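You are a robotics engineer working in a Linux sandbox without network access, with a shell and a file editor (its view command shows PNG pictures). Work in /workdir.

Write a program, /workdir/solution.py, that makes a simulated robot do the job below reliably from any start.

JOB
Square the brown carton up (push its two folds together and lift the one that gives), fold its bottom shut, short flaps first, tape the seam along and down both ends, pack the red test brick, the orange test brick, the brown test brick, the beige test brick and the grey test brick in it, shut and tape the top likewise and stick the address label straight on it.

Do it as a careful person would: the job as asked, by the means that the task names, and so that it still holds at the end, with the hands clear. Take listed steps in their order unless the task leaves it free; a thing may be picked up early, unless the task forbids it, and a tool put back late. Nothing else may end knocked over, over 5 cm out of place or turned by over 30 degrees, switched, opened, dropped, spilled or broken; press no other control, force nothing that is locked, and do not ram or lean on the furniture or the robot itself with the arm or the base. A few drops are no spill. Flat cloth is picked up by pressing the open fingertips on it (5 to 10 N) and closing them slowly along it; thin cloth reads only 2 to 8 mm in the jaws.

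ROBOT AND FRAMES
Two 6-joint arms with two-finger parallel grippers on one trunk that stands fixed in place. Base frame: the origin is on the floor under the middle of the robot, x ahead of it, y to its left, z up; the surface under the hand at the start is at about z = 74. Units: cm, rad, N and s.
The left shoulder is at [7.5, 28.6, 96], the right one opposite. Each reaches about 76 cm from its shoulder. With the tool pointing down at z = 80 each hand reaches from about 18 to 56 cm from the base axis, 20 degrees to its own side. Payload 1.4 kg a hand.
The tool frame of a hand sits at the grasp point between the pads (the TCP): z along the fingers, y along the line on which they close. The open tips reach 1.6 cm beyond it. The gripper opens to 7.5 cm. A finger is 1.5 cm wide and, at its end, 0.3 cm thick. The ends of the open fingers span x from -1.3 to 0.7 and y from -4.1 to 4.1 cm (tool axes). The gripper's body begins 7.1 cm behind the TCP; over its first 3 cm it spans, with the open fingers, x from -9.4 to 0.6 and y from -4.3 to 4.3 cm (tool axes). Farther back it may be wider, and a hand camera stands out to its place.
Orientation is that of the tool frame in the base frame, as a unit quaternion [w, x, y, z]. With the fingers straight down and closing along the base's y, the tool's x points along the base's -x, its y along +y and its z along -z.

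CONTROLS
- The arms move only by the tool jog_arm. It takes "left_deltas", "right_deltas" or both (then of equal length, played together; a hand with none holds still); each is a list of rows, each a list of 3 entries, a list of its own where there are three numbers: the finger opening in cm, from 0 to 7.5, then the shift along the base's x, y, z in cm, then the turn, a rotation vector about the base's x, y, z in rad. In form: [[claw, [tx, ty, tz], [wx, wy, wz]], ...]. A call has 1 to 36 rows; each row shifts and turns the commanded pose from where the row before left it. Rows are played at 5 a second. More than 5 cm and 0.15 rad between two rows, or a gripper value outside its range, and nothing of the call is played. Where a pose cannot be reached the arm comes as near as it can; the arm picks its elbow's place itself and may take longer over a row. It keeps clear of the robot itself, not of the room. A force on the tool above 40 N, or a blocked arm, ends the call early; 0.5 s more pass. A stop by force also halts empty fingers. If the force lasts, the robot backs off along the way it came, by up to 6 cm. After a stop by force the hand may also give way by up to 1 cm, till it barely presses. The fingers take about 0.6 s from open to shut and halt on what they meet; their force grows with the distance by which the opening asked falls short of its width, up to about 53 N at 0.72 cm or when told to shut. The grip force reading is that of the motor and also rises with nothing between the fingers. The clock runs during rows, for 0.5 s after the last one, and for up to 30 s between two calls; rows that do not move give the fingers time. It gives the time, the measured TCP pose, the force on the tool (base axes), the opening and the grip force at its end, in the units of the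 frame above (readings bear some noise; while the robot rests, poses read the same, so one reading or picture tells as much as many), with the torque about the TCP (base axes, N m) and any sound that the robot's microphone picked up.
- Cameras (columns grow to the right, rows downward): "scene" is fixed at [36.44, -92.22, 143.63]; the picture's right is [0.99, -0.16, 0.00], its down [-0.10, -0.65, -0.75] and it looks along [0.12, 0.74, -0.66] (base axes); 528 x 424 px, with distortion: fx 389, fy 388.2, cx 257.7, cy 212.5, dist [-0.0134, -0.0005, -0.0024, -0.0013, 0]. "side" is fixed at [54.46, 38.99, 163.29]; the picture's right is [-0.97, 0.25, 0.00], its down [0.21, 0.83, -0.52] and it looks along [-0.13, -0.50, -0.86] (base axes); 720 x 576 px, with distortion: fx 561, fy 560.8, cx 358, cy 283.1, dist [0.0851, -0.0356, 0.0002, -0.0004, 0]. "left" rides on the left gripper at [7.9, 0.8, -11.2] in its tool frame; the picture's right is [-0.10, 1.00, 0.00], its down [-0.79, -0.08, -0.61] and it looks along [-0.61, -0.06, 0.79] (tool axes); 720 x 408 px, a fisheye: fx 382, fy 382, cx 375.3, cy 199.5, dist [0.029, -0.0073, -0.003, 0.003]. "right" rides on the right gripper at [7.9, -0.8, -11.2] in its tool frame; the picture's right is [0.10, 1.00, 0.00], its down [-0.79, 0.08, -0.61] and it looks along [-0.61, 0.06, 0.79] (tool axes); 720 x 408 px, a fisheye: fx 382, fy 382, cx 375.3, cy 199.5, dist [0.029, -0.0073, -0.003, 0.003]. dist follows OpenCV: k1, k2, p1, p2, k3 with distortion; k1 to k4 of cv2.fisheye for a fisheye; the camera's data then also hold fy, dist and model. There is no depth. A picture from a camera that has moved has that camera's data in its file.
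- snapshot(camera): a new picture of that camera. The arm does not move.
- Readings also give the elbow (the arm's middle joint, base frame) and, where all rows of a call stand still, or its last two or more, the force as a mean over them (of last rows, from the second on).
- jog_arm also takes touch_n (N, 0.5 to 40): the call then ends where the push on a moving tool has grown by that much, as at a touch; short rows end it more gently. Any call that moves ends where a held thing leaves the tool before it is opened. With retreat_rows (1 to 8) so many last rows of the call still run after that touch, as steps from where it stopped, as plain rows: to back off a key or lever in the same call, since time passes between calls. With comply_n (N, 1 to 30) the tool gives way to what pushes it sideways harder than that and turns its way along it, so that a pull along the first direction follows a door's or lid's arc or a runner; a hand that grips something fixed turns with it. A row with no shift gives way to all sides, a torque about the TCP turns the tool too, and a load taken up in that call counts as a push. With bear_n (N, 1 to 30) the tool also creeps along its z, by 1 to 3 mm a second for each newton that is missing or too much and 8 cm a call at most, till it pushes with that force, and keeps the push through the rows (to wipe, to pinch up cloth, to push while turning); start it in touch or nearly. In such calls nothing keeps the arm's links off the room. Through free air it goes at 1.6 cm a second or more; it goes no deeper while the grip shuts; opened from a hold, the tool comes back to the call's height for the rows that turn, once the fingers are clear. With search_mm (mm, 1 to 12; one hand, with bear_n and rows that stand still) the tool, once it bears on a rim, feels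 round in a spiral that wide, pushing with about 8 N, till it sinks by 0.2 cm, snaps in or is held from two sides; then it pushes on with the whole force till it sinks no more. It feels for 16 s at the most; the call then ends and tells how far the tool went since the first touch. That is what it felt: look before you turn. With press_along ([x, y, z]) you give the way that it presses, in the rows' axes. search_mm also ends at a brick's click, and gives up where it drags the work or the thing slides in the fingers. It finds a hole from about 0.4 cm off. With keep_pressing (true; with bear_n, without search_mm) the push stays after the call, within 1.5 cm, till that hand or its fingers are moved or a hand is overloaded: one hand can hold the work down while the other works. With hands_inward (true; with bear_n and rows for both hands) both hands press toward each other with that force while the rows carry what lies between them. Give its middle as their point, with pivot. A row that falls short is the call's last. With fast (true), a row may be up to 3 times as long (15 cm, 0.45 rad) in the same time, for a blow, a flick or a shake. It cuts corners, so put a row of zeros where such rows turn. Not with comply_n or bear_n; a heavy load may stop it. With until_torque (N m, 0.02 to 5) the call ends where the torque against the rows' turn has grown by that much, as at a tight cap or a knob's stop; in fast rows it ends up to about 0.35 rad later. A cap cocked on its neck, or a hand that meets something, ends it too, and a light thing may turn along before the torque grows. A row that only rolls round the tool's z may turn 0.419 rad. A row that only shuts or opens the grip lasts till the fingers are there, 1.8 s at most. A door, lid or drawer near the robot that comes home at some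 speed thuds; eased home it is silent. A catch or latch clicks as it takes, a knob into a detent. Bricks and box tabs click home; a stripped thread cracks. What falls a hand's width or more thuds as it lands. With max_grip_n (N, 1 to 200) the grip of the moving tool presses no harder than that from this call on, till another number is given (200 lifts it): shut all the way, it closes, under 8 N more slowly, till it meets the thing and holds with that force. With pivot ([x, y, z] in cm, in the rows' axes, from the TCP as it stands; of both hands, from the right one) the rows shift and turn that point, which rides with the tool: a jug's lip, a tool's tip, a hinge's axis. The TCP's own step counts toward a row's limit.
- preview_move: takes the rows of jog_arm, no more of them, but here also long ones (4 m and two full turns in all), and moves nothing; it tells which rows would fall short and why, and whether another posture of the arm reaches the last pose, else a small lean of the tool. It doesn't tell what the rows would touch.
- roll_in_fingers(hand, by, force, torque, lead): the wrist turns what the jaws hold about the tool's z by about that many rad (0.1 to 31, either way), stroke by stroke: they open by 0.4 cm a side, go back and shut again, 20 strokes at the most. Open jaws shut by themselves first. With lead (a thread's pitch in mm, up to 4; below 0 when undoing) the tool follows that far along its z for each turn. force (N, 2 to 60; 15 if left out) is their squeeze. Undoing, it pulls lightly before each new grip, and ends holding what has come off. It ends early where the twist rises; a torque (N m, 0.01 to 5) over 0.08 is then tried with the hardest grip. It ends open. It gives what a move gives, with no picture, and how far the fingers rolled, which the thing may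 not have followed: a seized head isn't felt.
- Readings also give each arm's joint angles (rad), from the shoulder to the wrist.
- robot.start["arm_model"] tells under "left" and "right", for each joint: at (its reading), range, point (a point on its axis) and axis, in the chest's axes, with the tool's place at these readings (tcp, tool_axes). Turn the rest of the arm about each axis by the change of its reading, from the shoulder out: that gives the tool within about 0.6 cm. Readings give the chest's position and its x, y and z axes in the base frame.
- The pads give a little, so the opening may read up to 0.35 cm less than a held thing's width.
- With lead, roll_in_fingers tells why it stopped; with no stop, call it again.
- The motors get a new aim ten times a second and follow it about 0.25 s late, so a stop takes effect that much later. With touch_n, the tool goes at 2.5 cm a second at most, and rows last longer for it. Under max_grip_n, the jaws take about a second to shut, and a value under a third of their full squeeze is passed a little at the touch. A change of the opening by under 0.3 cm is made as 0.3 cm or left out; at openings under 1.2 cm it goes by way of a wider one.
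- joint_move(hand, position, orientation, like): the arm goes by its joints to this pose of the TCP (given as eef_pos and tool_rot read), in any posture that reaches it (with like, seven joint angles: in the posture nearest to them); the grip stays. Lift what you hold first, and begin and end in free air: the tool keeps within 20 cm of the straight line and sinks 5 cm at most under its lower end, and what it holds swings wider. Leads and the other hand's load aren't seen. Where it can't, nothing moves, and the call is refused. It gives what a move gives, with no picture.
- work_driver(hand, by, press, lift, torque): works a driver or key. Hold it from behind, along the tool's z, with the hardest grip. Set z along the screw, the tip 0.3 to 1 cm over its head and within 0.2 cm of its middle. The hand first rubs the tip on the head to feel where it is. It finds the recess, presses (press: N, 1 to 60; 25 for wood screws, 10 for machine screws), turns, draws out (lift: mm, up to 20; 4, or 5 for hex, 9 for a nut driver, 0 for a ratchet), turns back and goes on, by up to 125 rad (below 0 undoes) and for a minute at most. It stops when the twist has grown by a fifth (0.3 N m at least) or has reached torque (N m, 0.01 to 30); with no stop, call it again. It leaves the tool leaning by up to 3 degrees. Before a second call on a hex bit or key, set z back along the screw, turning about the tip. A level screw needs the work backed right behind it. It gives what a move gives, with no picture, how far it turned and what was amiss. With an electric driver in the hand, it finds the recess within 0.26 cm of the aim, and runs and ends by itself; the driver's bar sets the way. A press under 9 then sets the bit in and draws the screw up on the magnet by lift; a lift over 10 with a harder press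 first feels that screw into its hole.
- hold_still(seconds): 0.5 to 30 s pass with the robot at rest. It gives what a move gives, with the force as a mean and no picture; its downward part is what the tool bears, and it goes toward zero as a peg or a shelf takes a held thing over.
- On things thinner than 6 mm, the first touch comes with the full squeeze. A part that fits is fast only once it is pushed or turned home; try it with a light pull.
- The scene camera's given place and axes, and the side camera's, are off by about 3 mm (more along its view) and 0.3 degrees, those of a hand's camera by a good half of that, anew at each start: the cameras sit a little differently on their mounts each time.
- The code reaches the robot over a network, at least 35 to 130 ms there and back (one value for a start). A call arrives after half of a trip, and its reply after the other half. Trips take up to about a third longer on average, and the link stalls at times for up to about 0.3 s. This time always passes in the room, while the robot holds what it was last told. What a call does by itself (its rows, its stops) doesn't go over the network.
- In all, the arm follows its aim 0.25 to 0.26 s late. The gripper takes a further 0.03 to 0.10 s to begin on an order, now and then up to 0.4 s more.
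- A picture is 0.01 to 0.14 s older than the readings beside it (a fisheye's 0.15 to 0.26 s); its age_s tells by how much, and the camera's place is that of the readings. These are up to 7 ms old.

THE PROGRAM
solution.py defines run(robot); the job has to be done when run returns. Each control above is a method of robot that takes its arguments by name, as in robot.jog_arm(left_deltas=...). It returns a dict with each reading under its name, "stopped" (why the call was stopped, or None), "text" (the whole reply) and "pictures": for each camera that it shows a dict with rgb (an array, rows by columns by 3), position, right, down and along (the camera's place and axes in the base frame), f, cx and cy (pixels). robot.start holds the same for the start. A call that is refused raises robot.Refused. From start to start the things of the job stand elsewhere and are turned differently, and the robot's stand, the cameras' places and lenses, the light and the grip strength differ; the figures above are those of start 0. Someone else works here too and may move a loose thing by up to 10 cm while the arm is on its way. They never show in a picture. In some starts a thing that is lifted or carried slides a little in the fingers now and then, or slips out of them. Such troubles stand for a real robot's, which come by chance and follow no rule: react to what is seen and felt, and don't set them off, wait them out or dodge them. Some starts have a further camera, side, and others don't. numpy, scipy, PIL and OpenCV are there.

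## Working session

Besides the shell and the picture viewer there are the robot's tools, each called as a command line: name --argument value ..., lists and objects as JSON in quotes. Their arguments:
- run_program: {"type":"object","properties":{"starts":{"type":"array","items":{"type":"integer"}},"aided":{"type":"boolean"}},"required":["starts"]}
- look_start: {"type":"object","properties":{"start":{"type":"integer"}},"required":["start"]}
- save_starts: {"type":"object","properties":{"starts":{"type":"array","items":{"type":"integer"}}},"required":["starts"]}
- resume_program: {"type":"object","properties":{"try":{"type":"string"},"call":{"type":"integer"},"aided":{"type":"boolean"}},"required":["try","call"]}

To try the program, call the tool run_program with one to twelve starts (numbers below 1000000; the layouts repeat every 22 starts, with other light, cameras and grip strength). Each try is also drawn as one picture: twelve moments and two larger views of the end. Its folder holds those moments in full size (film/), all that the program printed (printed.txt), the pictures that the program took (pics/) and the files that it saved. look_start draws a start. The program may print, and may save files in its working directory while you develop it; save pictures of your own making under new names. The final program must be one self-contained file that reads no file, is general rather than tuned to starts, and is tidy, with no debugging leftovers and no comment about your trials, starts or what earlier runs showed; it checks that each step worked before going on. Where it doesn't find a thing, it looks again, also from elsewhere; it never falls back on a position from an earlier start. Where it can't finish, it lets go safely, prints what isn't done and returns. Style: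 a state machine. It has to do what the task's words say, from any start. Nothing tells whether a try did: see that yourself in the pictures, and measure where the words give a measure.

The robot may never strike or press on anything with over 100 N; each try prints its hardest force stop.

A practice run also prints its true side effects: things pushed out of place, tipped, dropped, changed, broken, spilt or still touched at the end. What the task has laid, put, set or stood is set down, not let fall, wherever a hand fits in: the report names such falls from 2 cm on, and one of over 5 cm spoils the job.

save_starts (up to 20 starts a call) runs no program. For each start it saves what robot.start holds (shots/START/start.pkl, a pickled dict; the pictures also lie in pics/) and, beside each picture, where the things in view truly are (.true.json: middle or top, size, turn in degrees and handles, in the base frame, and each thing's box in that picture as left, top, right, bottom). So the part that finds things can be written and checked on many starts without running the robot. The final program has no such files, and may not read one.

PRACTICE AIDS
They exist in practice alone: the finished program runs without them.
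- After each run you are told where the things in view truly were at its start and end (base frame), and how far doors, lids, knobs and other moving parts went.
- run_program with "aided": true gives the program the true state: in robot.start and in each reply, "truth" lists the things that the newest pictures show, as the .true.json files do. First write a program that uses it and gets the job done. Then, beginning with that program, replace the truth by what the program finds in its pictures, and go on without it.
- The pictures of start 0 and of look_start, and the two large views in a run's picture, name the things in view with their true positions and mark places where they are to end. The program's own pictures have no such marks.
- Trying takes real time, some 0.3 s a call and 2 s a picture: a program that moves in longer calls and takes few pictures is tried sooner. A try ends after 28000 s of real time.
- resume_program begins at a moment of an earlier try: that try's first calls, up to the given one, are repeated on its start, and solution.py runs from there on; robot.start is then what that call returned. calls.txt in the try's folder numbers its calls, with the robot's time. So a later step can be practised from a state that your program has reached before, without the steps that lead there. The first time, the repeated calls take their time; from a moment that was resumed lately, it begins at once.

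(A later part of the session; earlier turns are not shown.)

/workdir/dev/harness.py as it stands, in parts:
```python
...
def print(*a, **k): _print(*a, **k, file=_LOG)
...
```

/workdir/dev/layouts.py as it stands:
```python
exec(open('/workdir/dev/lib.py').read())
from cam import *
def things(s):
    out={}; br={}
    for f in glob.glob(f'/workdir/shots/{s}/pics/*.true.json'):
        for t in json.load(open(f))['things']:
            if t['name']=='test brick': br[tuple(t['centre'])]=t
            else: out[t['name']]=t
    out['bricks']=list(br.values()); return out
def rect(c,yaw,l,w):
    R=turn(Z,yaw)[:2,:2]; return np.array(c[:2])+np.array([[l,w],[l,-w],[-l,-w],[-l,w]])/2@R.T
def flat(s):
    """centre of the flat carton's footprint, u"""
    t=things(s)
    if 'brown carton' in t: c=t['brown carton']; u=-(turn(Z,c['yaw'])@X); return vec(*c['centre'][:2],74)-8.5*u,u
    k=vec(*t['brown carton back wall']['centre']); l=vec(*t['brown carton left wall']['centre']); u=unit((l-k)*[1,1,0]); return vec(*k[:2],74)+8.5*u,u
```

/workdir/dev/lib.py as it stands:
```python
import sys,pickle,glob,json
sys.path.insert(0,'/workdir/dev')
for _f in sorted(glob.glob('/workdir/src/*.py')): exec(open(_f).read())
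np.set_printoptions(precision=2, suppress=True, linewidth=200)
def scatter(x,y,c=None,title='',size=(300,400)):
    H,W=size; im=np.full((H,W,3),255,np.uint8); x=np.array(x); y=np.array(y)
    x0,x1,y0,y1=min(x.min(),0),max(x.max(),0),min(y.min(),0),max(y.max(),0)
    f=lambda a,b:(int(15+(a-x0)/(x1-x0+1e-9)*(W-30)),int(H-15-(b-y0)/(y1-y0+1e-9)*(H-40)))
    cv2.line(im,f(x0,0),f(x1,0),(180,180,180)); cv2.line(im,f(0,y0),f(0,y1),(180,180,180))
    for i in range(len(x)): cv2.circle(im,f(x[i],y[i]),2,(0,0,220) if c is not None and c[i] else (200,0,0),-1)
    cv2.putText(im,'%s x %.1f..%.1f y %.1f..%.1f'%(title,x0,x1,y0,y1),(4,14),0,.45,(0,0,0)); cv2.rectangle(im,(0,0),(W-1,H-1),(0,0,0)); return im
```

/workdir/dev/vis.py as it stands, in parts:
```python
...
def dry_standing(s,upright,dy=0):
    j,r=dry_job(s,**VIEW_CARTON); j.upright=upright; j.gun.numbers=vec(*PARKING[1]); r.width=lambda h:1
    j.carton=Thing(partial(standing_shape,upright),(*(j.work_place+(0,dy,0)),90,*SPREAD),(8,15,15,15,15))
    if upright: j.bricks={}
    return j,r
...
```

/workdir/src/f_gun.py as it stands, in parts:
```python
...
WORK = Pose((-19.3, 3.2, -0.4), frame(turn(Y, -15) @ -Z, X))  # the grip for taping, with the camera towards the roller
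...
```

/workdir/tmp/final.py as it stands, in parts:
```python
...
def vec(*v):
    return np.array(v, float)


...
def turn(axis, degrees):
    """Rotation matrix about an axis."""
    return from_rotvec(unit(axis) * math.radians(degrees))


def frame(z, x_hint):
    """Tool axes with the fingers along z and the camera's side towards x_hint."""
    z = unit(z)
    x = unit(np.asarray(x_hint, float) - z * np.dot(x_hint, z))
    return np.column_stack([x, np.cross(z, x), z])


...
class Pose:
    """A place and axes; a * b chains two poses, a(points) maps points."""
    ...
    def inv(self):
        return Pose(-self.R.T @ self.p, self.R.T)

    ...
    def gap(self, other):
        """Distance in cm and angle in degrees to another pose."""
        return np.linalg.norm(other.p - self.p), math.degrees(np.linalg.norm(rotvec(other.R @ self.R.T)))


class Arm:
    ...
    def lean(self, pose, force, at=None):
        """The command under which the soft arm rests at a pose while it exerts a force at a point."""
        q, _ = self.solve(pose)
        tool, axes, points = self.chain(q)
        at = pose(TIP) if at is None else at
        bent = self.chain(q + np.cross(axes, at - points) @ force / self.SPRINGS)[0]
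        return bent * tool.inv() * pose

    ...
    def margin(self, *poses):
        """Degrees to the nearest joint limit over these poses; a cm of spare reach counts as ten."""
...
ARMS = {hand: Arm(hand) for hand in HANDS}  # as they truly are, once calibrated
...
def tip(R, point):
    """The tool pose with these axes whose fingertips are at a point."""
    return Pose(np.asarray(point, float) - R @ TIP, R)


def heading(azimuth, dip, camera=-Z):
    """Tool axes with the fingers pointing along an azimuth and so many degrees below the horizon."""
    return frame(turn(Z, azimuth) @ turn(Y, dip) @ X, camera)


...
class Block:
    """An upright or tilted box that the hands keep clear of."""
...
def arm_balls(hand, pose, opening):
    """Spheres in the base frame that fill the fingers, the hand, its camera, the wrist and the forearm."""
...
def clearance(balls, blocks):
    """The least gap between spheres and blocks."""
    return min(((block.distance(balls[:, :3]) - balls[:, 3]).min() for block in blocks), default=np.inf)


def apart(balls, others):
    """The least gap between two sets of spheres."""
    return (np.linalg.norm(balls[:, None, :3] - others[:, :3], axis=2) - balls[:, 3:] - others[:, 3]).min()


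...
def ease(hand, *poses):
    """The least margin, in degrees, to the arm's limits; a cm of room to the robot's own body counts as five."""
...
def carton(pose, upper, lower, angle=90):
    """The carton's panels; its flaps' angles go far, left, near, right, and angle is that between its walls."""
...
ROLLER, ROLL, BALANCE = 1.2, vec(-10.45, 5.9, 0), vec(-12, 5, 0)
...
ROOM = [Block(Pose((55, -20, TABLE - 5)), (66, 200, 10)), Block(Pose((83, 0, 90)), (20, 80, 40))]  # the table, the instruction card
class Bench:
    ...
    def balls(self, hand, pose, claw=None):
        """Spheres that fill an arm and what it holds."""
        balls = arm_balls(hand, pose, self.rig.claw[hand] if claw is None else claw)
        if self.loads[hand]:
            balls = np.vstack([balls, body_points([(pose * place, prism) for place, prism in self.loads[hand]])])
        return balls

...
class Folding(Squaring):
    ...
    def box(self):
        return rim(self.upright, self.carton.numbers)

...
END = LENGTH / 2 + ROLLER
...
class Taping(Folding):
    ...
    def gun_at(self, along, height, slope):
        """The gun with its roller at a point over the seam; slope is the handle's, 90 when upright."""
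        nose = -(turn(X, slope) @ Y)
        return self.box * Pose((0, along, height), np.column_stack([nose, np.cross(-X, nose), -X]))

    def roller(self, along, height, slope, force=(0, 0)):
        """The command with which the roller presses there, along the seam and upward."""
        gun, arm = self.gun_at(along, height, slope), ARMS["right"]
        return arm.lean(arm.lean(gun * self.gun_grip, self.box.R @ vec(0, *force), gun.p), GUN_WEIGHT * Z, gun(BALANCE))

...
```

```bash
cd /workdir; cat src/j_pack.py src/k_label.py
```

```text
def lying_shape(numbers):
    """The carton on its side, with its bottom taped and its open top towards the robot."""
    return carton(on_table(numbers) * LYING, SPREAD, SHUT, numbers[3])


def brick_at(numbers):
    return on_table(numbers, BRICK[2] / 2)


def brick_grip(side, lean, offset, skew=0.0, tilt=0.0):
    """The tool in a brick's frame: the camera towards one end (side), the fingers leaning that way and set off along it.

    skew and tilt turn the jaws out of line with the brick, which comes into line as they close."""
    return level((0, 0, 0), 90 - 90 * side) * tip(turn(Z, skew) @ turn(X, tilt) @ turn(Y, -lean) @ frame(-Z, X), (offset, 0, -0.3))


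def held_brick(colour, pose, numbers):
    return brick(pose * nudge(numbers), colour)


HOVER = 6.5
WATCH = Pose((32, 44, 104), heading(-35, 30))  # where the left hand waits while the right one packs
# The bricks lie in one layer, in two rows. A row has its place along the seam and the lean and offset of the grip that
# fits in there. Each of its slots has a place across the seam, the place that the brick is pushed to, and the hand's tilt.
ROWS = ((-6.0, (-18, 2.0), ((5.1, 5.1, 22), (-0.4, 1.2, 4), (-4.3, -4.3, -9))),
        (4.2, (4, -2.4), ((4.0, 4.0, 22), (-2.4, -2.4, 0))))


class Packing(Taping):
    """Turning the carton upright and putting the bricks in it."""

    def lay_over(self):
        """The fingertips squeeze the end walls near an upper corner; lifted there, the carton swings on to its side."""
        rig, y = self.rig, self.work_place[1]

        def tips(axis, left, right, squeeze=9.0, gap=0.0):
            poses = {"right": (-1, heading(*right) @ turn(Z, 30)), "left": (1, heading(*left) @ turn(Z, 20))}
            return {hand: ARMS[hand].lean(axis * tip(R, (0, side * (LENGTH / 2 + 0.55 + gap), 0)), axis.R @ vec(0, -side * squeeze, 0.07 * squeeze))
                    for hand, (side, R) in poses.items()}

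        def start(squeeze, gap=0.0):
            return tips(self.box * Pose((-6.5, 0, -5)), (-115, 20), (20, 22), squeeze, gap)

        def move(*steps, speed):
            return rig.move(**{hand: [step[hand] for step in steps] for hand in HANDS}, speed=speed, spin=3, rest=2)

        self.carton.numbers[3:] = 90
        self.ready({"left": OPEN, "right": OPEN}, lambda: VIEW_CARTON)
        for hand, pose in start(0, 3).items():
            self.travel(hand, pose, 0)
        rig.settle(**start(0, 3))
        move(start(0), start(9), speed=0.7)
        span = np.linalg.norm(rig.pose("left")(TIP) - rig.pose("right")(TIP))
        self.note("squeezed %.1f" % span, ["scene"])
        if abs(span - LENGTH - 1) > 2.5:
            raise Setback("the carton is not between the fingertips", "seek_carton")
        end = level((46, y - 1, TABLE + WIDTH - 2.4), 6), (-90, 18), (40, 28)
        move(tips(level((38.5, y - 2, TABLE + 15), 8), (-100, 18), (35, 26)), tips(level((40, y - 2, TABLE + 22), 6), (-90, 18), (34, 35)), speed=1)
        self.note("lifted", ["scene"])
        move(tips(level((43.5, y - 1.5, TABLE + 21.5), 6), (-90, 18), (34, 35)), tips(*end), speed=0.7)
        self.note("lowered", ["scene"])
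        move(tips(*end, 0), tips(*end, 0, 3), speed=1)
        self.carton = Thing(lying_shape, (46, y - 1, 6, 90), (1,))
        self.travel("left", VIEW_CARTON["left"], OPEN)
        if not self.look(self.carton, "left", "scene", count=60):
            raise Setback("the carton does not lie on its side", "seek_carton")

    def stand_upright(self):
        self.tip_up(WALL / 2 + BOARD, 5)
        self.carton, self.upright = standing(True, self.work_place, SPREAD), True
        self.inspect()

    def comfort(self, hand, pose, blocks):
        """1 where a hand has reach and room to spare for a brick, and below 0 where it has not enough."""
        margin = ARMS[hand].margin(pose, pose.shifted(HOVER * Z))
        if margin < 4:
            return margin / 8 - 1
        balls = arm_balls(hand, pose, 6.5)
        return min(margin / 8, ease(hand, pose) / 8, clearance(balls, blocks) / 1.2, clearance(balls[balls[:, 3] > 0.7], ROOM) / 1.2, 1)

    def choose(self, place, blocks, ways):
        """Of the ways to take a brick (cost, hand, grip's numbers, ...), the best one and its merit."""
        best = (-np.inf, None)
        for cost, hand, grip, *rest in sorted(ways, key=lambda way: way[0]):
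            if 1 - cost <= best[0]:
                break
            merit = self.comfort(hand, brick_at(place) * brick_grip(*grip), blocks) - cost
            best = max(best, (merit, (hand, grip, *rest)), key=lambda way: way[0])
        return best

    def packing_grips(self):
        """The ways in which the right hand can take a brick so that it goes into a row that is not yet full."""
        return [(abs(skew) / 60 + abs(more) / 30, "right", (side, lean + more, offset, skew), row)
                for row, (_, (lean, offset), slots) in enumerate(ROWS) if list(self.packed.values()).count(row) < len(slots)
                for side in (1, -1) for skew in (0, 12, -12) for more in (0, 6, -6)]

    def pick_brick(self, colour, hand, grip):
        rig, thing = self.rig, self.bricks[colour]
        claw = min(OPEN, 6.5 + np.abs(grip[3:]).sum() / 20)
        before = brick_at(thing.numbers)
        self.travel(hand, (before * brick_grip(*grip)).shifted(HOVER * Z), claw)
        rig.settle(**{hand: (before * brick_grip(*grip)).shifted(HOVER * Z)})
        rest = [other for other in self.bricks.values() if other is not thing]
        found = self.look(thing, hand, wide=18, others=self.carton.parts() + [part for other in rest for part in other.parts()])
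        if not found or any(np.linalg.norm(other.numbers[:2] - thing.numbers[:2]) < 3.5 for other in rest):
            raise Setback(f"the {colour} brick was not where it had been", "seek_bricks")
        if np.greater(before.gap(brick_at(thing.numbers)), (2, 12)).any():
            raise Setback(f"the {colour} brick has been moved")
        pose = brick_at(thing.numbers) * brick_grip(*grip)
        rig.move(**{hand: [pose.shifted(3.5 * Z), pose]}, speed=1.2, rest=2)
        rig.grip(hand, 0)
        self.loads[hand], self.brick_grip = brick(brick_grip(*grip[:3]).inv(), colour), grip[:3]
        if rig.width(hand) > 2.8:
            rig.move(**{hand: pose.shifted(4.5 * Z)}, speed=1.5)
        self.note("picked %s w%.2f" % (colour, rig.width(hand)))
        self.check_brick(hand)

    def check_brick(self, hand):
        if not 2.8 < self.rig.width(hand) < 5.2 or "left the tool" in self.rig.last["text"]:
            self.rig.grip(hand, 6.5)
            self.loads[hand] = []
            raise Setback("the brick is not in the hand", "seek_bricks")

    def pass_brick(self, colour, blocks):
        """Picks a brick up, to be set down where the right hand can take it for packing."""
        thing = self.bricks[colour]
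        ways = [(abs(lean) / 150 + abs(offset) / 20 + abs(skew) / 60 + abs(tilt) / 45 + self.tries % 3 * (side == 1) / 10, hand, (side, lean, offset, skew, tilt))
                for hand in HANDS for side in (1, -1) for lean in (0, 15, -15, 30, -30, -45) for offset in (0, 2.2, -2.2)
                for skew in (0, 14, -14, 28, -28) for tilt in (0, 8, -8, 16, -16, 24, -24)]
        merit, (hand, grip) = self.choose(thing.numbers, blocks, ways)
        best = (-np.inf, None)
        for x, y in sorted(itertools.product(range(35, 54, 3), range(-9, 16, 3)), key=lambda p: math.hypot(p[0] - 40, p[1] - 1)):
            for yaw in sorted(range(0, 360, 20), key=lambda a: abs(wrap(a - thing.numbers[2]))):
                points = body_points(brick_shape(colour, (x, y, yaw))[:1])
                worth = min(points[:, 0].min() - 32.5, self.comfort(hand, brick_at((x, y, yaw)) * brick_grip(*grip[:3]), blocks))
                if worth > best[0]:
                    worth = min(worth, clearance(points, blocks) / 2.5, self.choose((x, y, yaw), blocks, self.packing_grips())[0])
                    best = max(best, (worth, vec(x, y, yaw)), key=lambda spot: spot[0])
            if best[0] > 0.9:
                break
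        self.note("pass %s %s %s %.2f to %s %.2f" % (colour, hand, grip, merit, best[1], best[0]))
        self.pick_brick(colour, hand, grip)
        self.errand = colour, hand, best[1]

    def set_brick(self):
        """Sets the brick that is being passed down on the table."""
        rig, (colour, hand, place) = self.rig, self.errand
        pose = brick_at(place) * brick_grip(*self.brick_grip)
        self.check_brick(hand)
        self.travel(hand, pose.shifted(4.5 * Z))
        self.check_brick(hand)
        rig.settle(**{hand: pose.shifted(4.5 * Z)})
        rig.move(**{hand: pose.shifted(1.2 * Z)}, speed=1.2, rest=0)
        rig.move(**{hand: pose.shifted(-0.3 * Z)}, speed=0.4, rest=2)
        rig.grip(hand, 6.5)
        self.loads[hand], self.bricks[colour].numbers = [], place.copy()
        self.visits[colour] += 1
        rig.move(**{hand: pose.shifted(HOVER * Z)}, speed=2)

    def put_brick(self):
        """Lowers the brick in the right hand between the open flaps and sets it on the carton's floor."""
        rig, (colour, row) = self.rig, self.errand
        along, (lean, offset), slots = ROWS[row]
        across, pushed, tilt = slots[list(self.packed.values()).count(row)]
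        grip = brick_grip(1, lean, offset)

        def lying(across, along, height, tilt):
            edge = BRICK[1] / 2 * abs(math.sin(math.radians(tilt)))
            return self.box * Pose((across, along, BOARD - WALL + BRICK[2] / 2 + height + 0.85 * edge), turn(Y, -tilt) @ turn(Z, 90))

        def way_in():
            return [lying(1, along / 3, 20.5, 22) * grip, lying(across / 3, along * 0.6, 12, 6 + tilt / 3) * grip,
                    lying(across * 0.8, along * 0.9, 7, tilt) * grip, lying(across, along, 4, tilt) * grip]

        for _ in range(3):
            before = self.box
            self.check_brick("right")
            self.travel("right", way_in()[0])
            self.check_brick("right")
            rig.settle(right=way_in()[0])
            held = Thing(partial(held_brick, colour, rig.pose("right") * grip.inv()), np.zeros(6), (1, 0.2, 0.7, 3, 8, 3))
            shots = self.eyes.shoot("right", "scene")
            self.eyes.fit([held], shots[:1], (1.5, 1.0, 0.6, 0.3))
            if self.eyes.refind(self.carton, shots, 60, held.parts(), unfold=False) and np.less(before.gap(self.box), (2, 7)).all():
                break
        else:
            raise Setback("the carton was not where it had been", "seek_carton")
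        self.note("held %s %d/%d" % (held.numbers, held.matched, held.seen))
        along -= np.clip(held.numbers[0], -1.2, 1.2) / 2 if held.sure(20) else 0
        rig.move(right=way_in()[1:], speed=2, spin=4, rest=0)
        self.check_brick("right")
        rig.move(right=[lying(across, along, 1, tilt) * grip], speed=1, rest=0)
        rig.move(right=[lying(place, along, 0, tilt) * grip for place in (across, pushed)], speed=0.4, rest=2)
        self.note("down %s" % (self.box.inv() * rig.pose("right") * grip.inv()).p.round(1), ["right"])
        rig.grip("right", 5.3)
        self.loads["right"], self.packed[colour] = [], row
        del self.bricks[colour]
        rig.move(right=rig.aim["right"] * Pose(-3 * Z), speed=1, rest=0)
        rig.move(right=way_in()[-2::-1], speed=2.5)

    def pack(self):
        """Picks up the next brick, for the carton or for a place from which it can be packed."""
        colour = next((colour for colour in BRICK_COLOURS if colour not in self.packed), None)
        if colour is None:
            return "short_flaps"
        if self.astray() and self.visits["shift_carton"] < 4:
            raise Setback("the carton has been moved", "shift_carton")
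        blocks = self.obstacles(colour) + blocks_of(self.carton.parts())
        merit, (_, grip, row) = self.choose(self.bricks[colour].numbers, blocks, self.packing_grips())
        if merit < 0.55 - 0.25 * self.visits[colour]:
            self.travel("right", VIEW_CARTON["right"], OPEN)
            self.pass_brick(colour, blocks)
            return "set_brick"
        self.note("pack %s %s row %d %.2f" % (colour, grip, row, merit))
        self.travel("left", WATCH, OPEN)
        self.pick_brick(colour, "right", grip)
        self.errand = colour, row
        return "put_brick"


LABEL_LENGTH, BITE = 11.4, 1.4  # BITE is how far the fingertips take the label's free edge
LABEL_ACROSS = 3.6  # the label's middle from the seam
LABEL_THIRD = slab((0, LABEL_LENGTH / 3), (-3.8, 3.8), (-0.02, 0.02), "white", 0.6)


def label_grip(side, skew, aside, dip=0.0, rise=0.0):
    """The tool in the label's frame, with one finger under its near edge; side is where the camera goes."""
    return tip(heading(skew, dip, side * (turn(Z, skew) @ Y)), (BITE - LABEL_LENGTH / 2, aside, rise))


def held_label(hand, grip, numbers):
    """The label in the fingers: slid and turned in their plane by three numbers, sagging sideways by a fourth and bent by two more."""
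    pinch = Pose((BITE - LABEL_LENGTH / 2 + numbers[0], grip[2] + numbers[1], 0), turn(Z, numbers[2]) @ turn(X, numbers[3]))
    poses = [hand * label_grip(*grip).inv() * pinch * Pose((-BITE, -grip[2], 0))]
    for bend in numbers[4:]:
        poses.append(poses[-1] * Pose(LABEL_LENGTH / 3 * X, turn(Y, bend)))
    return [(pose, LABEL_THIRD) for pose in poses]


def stuck_label(numbers):
    return [(on_table(numbers, WALL + 2 * BOARD), LABEL)]


class Labelling(Packing):
    """The left hand peels the label off its feeder and lays it on the carton, and the right one rubs it down."""

    def label_place(self, along):
        """The label's frame on the far top flap, with its pinched end to the left."""
        return self.box * level((LABEL_ACROSS, along, BOARD), -90)

    def label_way(self):
        """The grip with which the left hand can both peel the label and lay it, and where along the seam it goes."""
        feeder, blocks = on_table(self.label.numbers, LABEL_HEIGHT), self.surroundings()

        def merit(way):
            *grip, along = way
            pinch, laid = feeder * label_grip(*grip, 18), self.label_place(along) * label_grip(*grip, 22, 0.8)
            poses = pinch, pinch * Pose(-4 * Z), pinch.shifted(feeder.R @ vec(-9.5, 0, 3)), laid, laid.shifted(7 * Z)
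            worth = ARMS["left"].margin(*poses) / 10
            if worth > 0:
                balls = np.vstack([arm_balls("left", pose, 3)[-40:] for pose in poses[:3]])
                worth = min(worth, ease("left", *poses) / 8, clearance(balls, blocks) / 1.5, 1)
            return 2 * worth - abs(grip[1]) / 100 - abs(grip[2]) / 25 - along / 20

        way = max(((side, skew, aside, along) for side in (1, -1) for skew in range(-60, 31, 10)
                   for aside in (0, -2.3 * np.sign(skew)) for along in (0, 2, 4)), key=merit)
        self.note("label way %s %.2f" % (np.round(way, 1), merit(way)))
        return way[:3], way[3]

    def fetch_label(self):
        rig = self.rig
        self.ready({"left": OPEN, "right": OPEN}, lambda: VIEW_CARTON)
        self.label_grip, self.label_along = grip, _ = self.label_way()

        def pinch():
            return on_table(self.label.numbers, LABEL_HEIGHT) * label_grip(*grip, 18)

        if not self.approach("left", self.label, lambda: (pinch() * Pose(-6 * Z)).shifted(2.5 * Z), 3.2, cameras=("left", "scene")):
            raise Setback("the label was not where it had been", "seek_label")
        rig.move(left=pinch() * Pose(-3 * Z), speed=1)
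        rig.settle(left=pinch() * Pose(-3 * Z))
        rig.move(left=pinch(), speed=0.6, rest=2)
        self.note("at label", ["left"])
        rig.grip("left", 0)
        back = -on_table(self.label.numbers).R[:, 0]
        rig.move(left=[pinch().shifted(far * back + rise * Z) for far, rise in ((2.5, 0.4), (9.5, 3), (11, 9))], speed=0.7, rest=3)
        self.loads["left"] = held_label(Pose(), grip, (0, 0, 0, 0, 14, 6))
        if not self.find_held_label():
            rig.grip("left", 3.2)
            self.loads["left"] = []
            raise Setback("the label is not in the fingers", "seek_label")

    def find_held_label(self):
        """How the label sits in the left hand, or None if it isn't there."""
        shape, shots, fits = partial(held_label, self.rig.pose("left"), self.label_grip), self.eyes.shoot(*self.eyes.fixed, "right"), []
        for yaw, sag in itertools.product((0, -10, 10), (0, -9, 9)):
            fits.append(Thing(shape, (0, 0, yaw, 5 * self.label_grip[2] + sag, 14, 6), (0.6, 0.6, 8, 12, 10, 10)))
            self.eyes.fit(fits[-1:], shots, (2.0, 1.5, 1.2, 0.8, 0.5, 0.3))
        label = max(fits, key=lambda fit: fit.matched ** 2 / max(fit.seen, 1))
        self.note("held label %s %d/%d" % (label.numbers, label.matched, label.seen))
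        return label if label.sure(20, 0.45) else None

    def rubber(self, across, along, height=0.0, push=0.0):
        """The right fingertips on the label, at a place from its middle."""
        return self.at("right", heading(20, 58), (LABEL_ACROSS + across, self.label_along + along, BOARD + height), (0, 0, -push))

    def stick_label(self):
        """Lets the label's drooping end touch first and lays the rest down; the right hand holds it while the left lets go."""
        rig, slid = self.rig, np.zeros(3)

        def laid(height, short=0.0, dip=22):
            off = Pose((BITE - LABEL_LENGTH / 2, self.label_grip[2], 0))
            place = self.label_place(self.label_along) * (off * level((*slid[:2], 0), slid[2]) * off.inv()).inv()
            return place * Pose(short * X) * label_grip(*self.label_grip, dip, height)

        for _ in range(2):
            self.ready({"left": 0, "right": OPEN}, lambda: {"left": laid(9, 1.5, 12), "right": VIEW_CARTON["right"]})
            label = self.find_held_label()
            if not label:
                self.loads["left"] = []
                raise Setback("the label has been lost", "seek_label")
            slid, before = label.numbers[:3] if label.sure(35, 0.68) else slid, slid
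            if np.abs((slid - before) / (1, 1, 4)).max() < 1:
                break
        rig.move(left=[laid(6.5, 1.2, 12), laid(3.5, 0.5, 16), laid(0.9)], speed=0.5, spin=3, rest=2)
        self.note("laid", ["scene", "left"])
        self.loads["left"] = []
        self.travel("right", self.rubber(0, -3.8, 4), 0)
        rig.move(right=[self.rubber(0, -3.8, 0.8), self.rubber(0, -3.8, push=6), self.rubber(0, -2, push=6)], speed=0.6, rest=2)
        rig.grip("left", 1.5)
        self.note("opened", ["scene"])
        rig.move(left=[laid(0.9, -3), laid(4, -8)], speed=0.7)
        self.note("left off", ["scene"])
        self.travel("left", WATCH, OPEN)

    def rub_label(self):
        """Strokes the label down along its middle and both its sides, then looks whether it lies straight."""
        rig = self.rig
        for across, start in ((0, -2), (-2.6, -2), (2.6, -2)):
            rig.move(right=[self.rubber(across, start, 1), self.rubber(across, start, push=6)], speed=1)
            rig.move(right=[self.rubber(across, along, push=6) for along in (-4.9, 5)], speed=0.8, rest=2)
            rig.move(right=self.rubber(across, 5, 1.5), speed=1.5)
        self.inspect()
        place = self.label_place(self.label_along)
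        label = Thing(stuck_label, (*place.p[:2], yaw_of(place)))
        if not self.look(label, "scene", *HANDS, wide=5):
            raise Setback("the label is not seen on the carton", "seek_label")
        self.note("label on top %s" % np.round([*self.box.inv()(on_table(label.numbers).p)[:2], wrap(label.numbers[2] - yaw_of(place), 180)], 1))
```

```bash
cd /workdir; cat dev/dry.py; cat > tmp/t50.py <<'EOF'
exec(open('/workdir/dev/vis.py').read())
A=ARMS['left']; res={}
jobs=[dry_standing(s,u)[0] for s,u in ((4,0),(4,1),(5,0))]
for j in jobs: j.carton.numbers[3:]=90; j.gun_grip=WORK
path=[(9,1.37,48),(11.4,1.37,42),(END+0.8,1.2,40),(END,-1,40),(END,-3.5,40),(END,-6.2,40),(END,-6.2,52)]
def setup(j):
    guns=[j.gun_at(*p) for p in path]
    blocks=[b for g in guns for b in [Block(g*Pose((-7.5,2.5,0)),(18,6.5,5.8)),Block(g*Pose((-23,3.2,0)),(13,3.2,2.1))]]
    rolls=[g*Pose(ROLL) for g in guns]
    right=[arm_balls('right',j.roller(*p,(-6,0) if p[1]<0 else (0,-7)),2) for p in path]+[arm_balls('right',g*WORK,2) for g in guns]
    return blocks,rolls,np.vstack(right[::2])
S=[setup(j) for j in jobs]
def rolld(balls,R):
    q=R.inv()(balls[:,:3]); d=np.c_[np.hypot(q[:,0],q[:,1])-5.35,np.abs(q[:,2])-2.9]
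    return (np.linalg.norm(np.maximum(d,0),axis=1)+np.minimum(d.max(1),0)-balls[:,3]).min()
def ev(v,u,az,dip,roll,full=False):
    out=[]
    for j,(blocks,rolls,right) in zip(jobs,S):
        pose=j.box*tip(heading(az,dip)@turn(Z,roll),(v,u,0.5))
        m=A.margin(pose)
        if m<5: return None
        f=j.box.R@vec(0,.25,-1); N=8*8.5/pose.gap(A.lean(pose,f*8))[0]; cmd=A.lean(pose,f*N); m=min(m,A.margin(cmd)+2)
        if m<4: return None
        b=arm_balls('left',pose,0); c=min(clearance(b,blocks),min(rolld(b,R) for R in rolls))
        own=clearance(b[b[:,3]>0.5],[Block(j.box*Pose((0,0,-5)),(17.7,24.7,10.4))]); tab=clearance(b,ROOM)
        if c<1 or own<0.2 or tab<2: return None
        arms=min(apart(arm_balls('left',cmd,0),right),apart(b,right))
        out.append((N,c,arms,own,tab,m))
    return np.array(out) if full else np.min(out,0)
print('old',ev(5.5,9,-130,10,-40,True))
rows=[]
for v in (0,1.5):
  for u in (0,2,4,6):
    for az in range(-105,-150,-8):
      for dip in (8,16,24,32,40,48):
        for roll in (-110,-90,-65,-40,-15,15,40,65,90):
            r=ev(v,u,az,dip,roll)
            if r is not None and r[2]>3: rows.append((*r,v,u,az,dip,roll))
rows=np.array(rows); np.set_printoptions(precision=1,suppress=True,linewidth=150)
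print(len(rows)); print('N c arms own tab m | v u az dip roll'); print(rows[np.argsort(-rows[:,0])][:20]); r2=rows[(rows[:,1]>2.2)&(rows[:,2]>4.5)]; print(r2[np.argsort(-r2[:,0])][:20])
EOF
time python3 tmp/t50.py
```

```text
exec(open('/workdir/dev/lib.py').read())
def bdist(a,b): return (np.linalg.norm(a[:,None,:3]-b[None,:,:3],axis=2)-a[:,None,3]-b[None,:,3]).min()
class Dry(Rig):
    """Plays paths on paper: least joint margin and hand-hand gap per note."""
    def __init__(self,left=None,right=None):
        self.aim={'left':left or Pose((40,22,102),heading(-60,30)),'right':right or Pose((33,-48,103),heading(0,45))}; self.claw={h:0 for h in HANDS}; self.reset(); self.heard=Counter(); self.last={'text':'','stopped':None}; self.rows=0
    def reset(self): self.m={h:99 for h in HANDS}; self.gap=99; self.room=99
    job=None
    def pose(self,h): return self.aim[h]
    def width(self,h): return self.claw[h]
    def wait(self,s): self.rows+=5*s
    def settle(self,**k): pass
    def play(self,paths,**o):
        n=max(len(p) for p in paths.values()); paths=self.even({h:list(p)+[p[-1]]*(n-len(p)) for h,p in paths.items()}); n=max(len(p) for p in paths.values()); self.rows+=n+3
        for i in range(n):
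            for h,p in paths.items(): self.aim[h],self.claw[h]=p[i]; self.m[h]=min(self.m[h],ARMS[h].margin(p[i][0]))
            if i%2==0 or i==n-1:
                b=[arm_balls(h,self.aim[h],self.claw[h]) for h in HANDS]; self.gap=min(self.gap,bdist(*b))
                if self.job: self.room=min(self.room,clearance(np.vstack(b),self.job.obstacles()+ROOM[1:]))
        return True
    def note(self,tag,cams=(),quiet=False,plain=False,state=None,roller=False):
        if quiet or state: return
        self.out.append('%s %d/%d/%.0f'%(tag[:80 if tag[:3] in ('tra','way','pas','pac','lab') else 7],self.m['left'],self.m['right'],self.gap)+(' ROOM%.0f'%self.room if self.room<2 else '')); self.reset()
    out=[]
def dry(**k):
    r=Dry(**k); r.out=[]; j=Job.__new__(Job); j.rig=r; j.note=r.note; j.loads={h:[] for h in HANDS}; j.gun_grip=None; j.upright=False; j.packed={}; j.holding=False; j.seams=0; j.tries=0; j.visits=Counter(); j.failures=Counter(); return j,r
old None
0
N c arms own tab m | v u az dip rollTraceback (most recent call last):
  File "/workdir/tmp/t50.py", line 40, in <module>
    print(len(rows)); print('N c arms own tab m | v u az dip roll'); print(rows[np.argsort(-rows[:,0])][:20]); r2=rows[(rows[:,1]>2.2)&(rows[:,2]>4.5)]; print(r2[np.argsort(-r2[:,0])][:20])
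                                                                                            ~~~~^^^^^
IndexError: too many indices for array: array is 1-dimensional, but 2 were indexed

real	0m6.188s
user	0m6.154s
sys	0m0.096s
```

```bash
cd /workdir; python3 - <<'EOF'
s=open('tmp/t50.py').read()
s=s.replace("if m<5: return None","if m<5 and not full: return None").replace("if m<4: return None","if m<4 and not full: return None").replace("if c<1 or own<0.2 or tab<2: return None","if (c<1 or own<0.2 or tab<2) and not full: return None")
s=s[:s.index("rows=[]")]+'''
np.set_printoptions(precision=1,suppress=True,linewidth=150)
for p in ((1.5,4,-130,10,-40),(1.5,4,-130,20,-40),(1.5,4,-120,20,-40),(1.5,6,-130,20,-65),(1.5,4,-120,30,-90),(1.5,4,-120,30,90)): print(p,ev(*p,True))
'''
open('tmp/t51.py','w').write(s)
EOF
python3 tmp/t51.py
```

```text
old [[11.88  2.22  7.21 -0.18 12.58 20.78]
 [11.58  2.22  7.31 -0.18  4.33 20.78]
 [10.27  2.22  8.65 -0.18 12.58 25.38]]
(1.5, 4, -130, 10, -40) [[10.3 -0.3  3.  -0.2 12.6 26.3]
 [ 9.9 -0.3  3.3 -0.2  4.3 26.3]
 [ 8.9 -0.3  5.  -0.2 12.6 -3.6]]
(1.5, 4, -130, 20, -40) [[  9.9  -0.5   2.4   0.4  15.2   8.8]
 [  9.5  -0.5   2.6   0.4   7.   20.3]
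 [  8.1  -0.5   3.6   0.4  15.2 -27.1]]
(1.5, 4, -120, 20, -40) [[ 8.8 -1.   1.6  0.4 15.2 41.1]
 [ 8.5 -1.   2.   0.4  7.  41.1]
 [ 8.  -1.   2.6  0.4 15.2  3.1]]
(1.5, 6, -130, 20, -65) [[ 10.7  -0.9   3.6   0.3  15.9  20.2]
 [ 10.3  -0.9   3.6   0.3   9.5  29.9]
 [  9.2  -0.9   5.1   0.3  17.5 -14. ]]
(1.5, 4, -120, 30, -90) [[  9.2  -4.7   2.1   0.8  17.2  16.2]
 [  8.9  -4.7   2.    0.8  10.7  28.3]
 [  7.8  -4.7   3.    0.8  19.  -20.5]]
(1.5, 4, -120, 30, 90) [[ 6.7 -4.3 -1.9  0.8 18.1  1. ]
 [ 6.5 -4.3 -1.9  0.8 10.7  1. ]
 [ 6.2 -4.3 -1.6  0.8 18.1  4.4]]
```

```bash
cd /workdir; python3 - <<'EOF'
s=open('tmp/t50.py').read()
s=s.replace("own<0.2","own<-0.3").replace("for v in (0,1.5):","for v in (1.5,2.5,3.5):").replace("for u in (0,2,4,6):","for u in (3,5,7,9):").replace("range(-105,-150,-8)","range(-120,-175,-8)").replace("(8,16,24,32,40,48)","(6,12,20,28,36)").replace("(-110,-90,-65,-40,-15,15,40,65,90)","(-110,-90,-65,-40,-20,0,20)")
s=s.replace("(9,1.37,48),(11.4,1.37,42),","(11.2,1.37,42),").replace("((4,0),(4,1),(5,0))","((4,0),(4,1))")
s=s[:s.index("print(len(rows))")]+'''
print('N c arms own tab m | v u az dip roll')
for v in (1.5,2.5,3.5):
    r=rows[rows[:,6]==v]; r=r[(r[:,1]>1.5)&(r[:,2]>4)&(r[:,5]>12)]; print(r[np.argsort(-r[:,0])][:9])
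'''
open('tmp/t51.py','w').write(s)
EOF
time python3 tmp/t51.py
```

```text
old [[11.88  2.22  7.85 -0.18 12.58 20.78]
 [11.58  2.22  8.04 -0.18  4.33 20.78]]
N c arms own tab m | v u az dip roll
[]
[[  10.1    1.9    4.1   -0.3    2.1   18.6    2.5    3.  -136.     6.   -20. ]]
[[  10.7    2.1    5.4   -0.3    2.1   17.     3.5    5.  -136.     6.   -20. ]
 [  10.5    1.5    5.5   -0.2    7.5   26.4    3.5    5.  -128.    12.   -65. ]
 [  10.2    1.9    5.1    0.1    3.6   16.6    3.5    5.  -136.    12.   -20. ]
 [  10.2    2.3    4.7   -0.3    2.1   14.9    3.5    3.  -136.     6.   -20. ]
 [  10.     1.7    5.1   -0.1    4.9   27.1    3.5    5.  -128.    12.   -40. ]
 [   9.7    1.9    4.8   -0.3    2.1   25.4    3.5    5.  -128.     6.   -20. ]
 [   9.6    1.6    4.3    0.4    7.    15.2    3.5    5.  -128.    20.   -40. ]
 [   9.5    2.3    4.4   -0.1    4.9   18.4    3.5    3.  -128.    12.   -40. ]
 [   9.4    1.7    4.6    0.1    3.6   27.8    3.5    5.  -128.    12.   -20. ]]
real	0m5.449s
user	0m5.384s
sys	0m0.256s
```

```bash
cd /workdir; cat > tmp/t52.py <<'EOF'
exec(open('/workdir/dev/vis.py').read())
np.set_printoptions(precision=1,suppress=True,linewidth=150)
for s,u in ((4,0),(5,0),(4,1)):
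    j=dry_standing(s,u)[0]; j.carton.numbers[3:]=90; A=ARMS['right']
    for cam in (1,-1):
        for l in (-45,-30,-15,0,15,30):
            for al in (-7,-2):
                R=turn(X,l)@frame(-Z,cam*Y); P=[j.box*tip(R,(0,al,h)) for h in (8,4,0)]
                if A.margin(*P[1:])<0: continue
                N=8*8.5/P[2].gap(A.lean(P[2],-8*Z))[0]
                print(s,u,'cam',cam,'l',l,'al',al,[round(ease('right',p)) for p in P],'N %.0f'%N)
    A=ARMS['left']
    for dip in (30,40,48):
        for roll in (90,-90):
            R=heading(-90,dip)@turn(Z,roll); p=j.box*tip(R,(0.8,10.6,-1.8)); f=j.box.R@vec(0,-.3,-1)
            print('   left',dip,roll,'camera v %.1f'%R[0,0],'ease %.0f'%ease('left',p),'N %.0f'%(8*8.5/p.gap(A.lean(p,8*f))[0]),'N0 %.0f'%(8*8.5/p.gap(A.lean(p,-8*Z))[0]))
EOF
python3 tmp/t52.py
```

```text
4 0 cam 1 l -45 al -7 [23, 32, 41] N 19
4 0 cam 1 l -45 al -2 [16, 25, 34] N 21
4 0 cam 1 l -30 al -7 [11, 21, 30] N 22
4 0 cam 1 l -30 al -2 [9, 19, 28] N 25
4 0 cam 1 l -15 al -7 [-2, 10, 19] N 28
4 0 cam 1 l -15 al -2 [1, 11, 20] N 30
4 0 cam 1 l 0 al -2 [-10, 2, 11] N 32
4 0 cam -1 l -45 al -7 [16, 16, 16] N 16
4 0 cam -1 l -45 al -2 [20, 27, 27] N 18
4 0 cam -1 l -30 al -7 [12, 12, 12] N 17
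4 0 cam -1 l -30 al -2 [14, 21, 21] N 19
4 0 cam -1 l -15 al -7 [7, 8, 8] N 20
4 0 cam -1 l -15 al -2 [6, 15, 16] N 22
4 0 cam -1 l 0 al -7 [-6, 2, 2] N 25
4 0 cam -1 l 0 al -2 [-3, 7, 9] N 27
   left 30 90 camera v 1.0 ease 25 N 8 N0 7
   left 30 -90 camera v -1.0 ease 37 N 9 N0 8
   left 40 90 camera v 1.0 ease 24 N 9 N0 8
   left 40 -90 camera v -1.0 ease 39 N 10 N0 9
   left 48 90 camera v 1.0 ease 24 N 11 N0 9
   left 48 -90 camera v -1.0 ease 40 N 11 N0 9
5 0 cam 1 l -45 al -7 [32, 41, 49] N 17
5 0 cam 1 l -45 al -2 [26, 35, 44] N 19
5 0 cam 1 l -30 al -7 [16, 26, 35] N 20
5 0 cam 1 l -30 al -2 [15, 25, 34] N 23
5 0 cam 1 l -15 al -7 [-1, 11, 21] N 27
5 0 cam 1 l -15 al -2 [3, 13, 23] N 29
5 0 cam 1 l 0 al -2 [-12, 0, 10] N 32
5 0 cam -1 l -45 al -7 [3, 3, 3] N 15
5 0 cam -1 l -45 al -2 [14, 14, 14] N 17
5 0 cam -1 l -30 al -7 [2, 2, 2] N 16
5 0 cam -1 l -30 al -2 [11, 11, 11] N 18
5 0 cam -1 l -15 al -2 [6, 6, 6] N 21
5 0 cam -1 l 0 al -2 [-3, 0, 0] N 26
   left 30 90 camera v 1.0 ease 27 N 8 N0 7
   left 30 -90 camera v -1.0 ease 34 N 8 N0 7
   left 40 90 camera v 1.0 ease 27 N 9 N0 7
   left 40 -90 camera v -1.0 ease 36 N 9 N0 8
   left 48 90 camera v 1.0 ease 27 N 10 N0 8
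   left 48 -90 camera v -1.0 ease 37 N 10 N0 9
4 1 cam 1 l -45 al -7 [41, 46, 46] N 18
4 1 cam 1 l -45 al -2 [34, 43, 43] N 21
4 1 cam 1 l -30 al -7 [31, 40, 48] N 21
4 1 cam 1 l -30 al -2 [28, 37, 45] N 23
4 1 cam 1 l -15 al -7 [20, 29, 37] N 26
4 1 cam 1 l -15 al -2 [21, 30, 38] N 28
4 1 cam 1 l 0 al -7 [7, 16, 24] N 29
4 1 cam 1 l 0 al -2 [12, 21, 29] N 31
4 1 cam 1 l 15 al -7 [-10, 1, 9] N 25
4 1 cam 1 l 15 al -2 [1, 10, 18] N 27
4 1 cam -1 l -45 al -7 [16, 16, 16] N 17
4 1 cam -1 l -45 al -2 [27, 27, 27] N 18
4 1 cam -1 l -30 al -7 [12, 12, 12] N 17
4 1 cam -1 l -30 al -2 [21, 21, 21] N 19
4 1 cam -1 l -15 al -7 [8, 8, 8] N 19
4 1 cam -1 l -15 al -2 [16, 16, 16] N 22
4 1 cam -1 l 0 al -7 [2, 2, 2] N 24
4 1 cam -1 l 0 al -2 [9, 9, 9] N 26
4 1 cam -1 l 15 al -2 [2, 2, 2] N 32
   left 30 90 camera v 1.0 ease 25 N 9 N0 7
   left 30 -90 camera v -1.0 ease 34 N 10 N0 8
   left 40 90 camera v 1.0 ease 24 N 10 N0 8
   left 40 -90 camera v -1.0 ease 38 N 11 N0 9
   left 48 90 camera v 1.0 ease 24 N 11 N0 8
   left 48 -90 camera v -1.0 ease 40 N 12 N0 9
```

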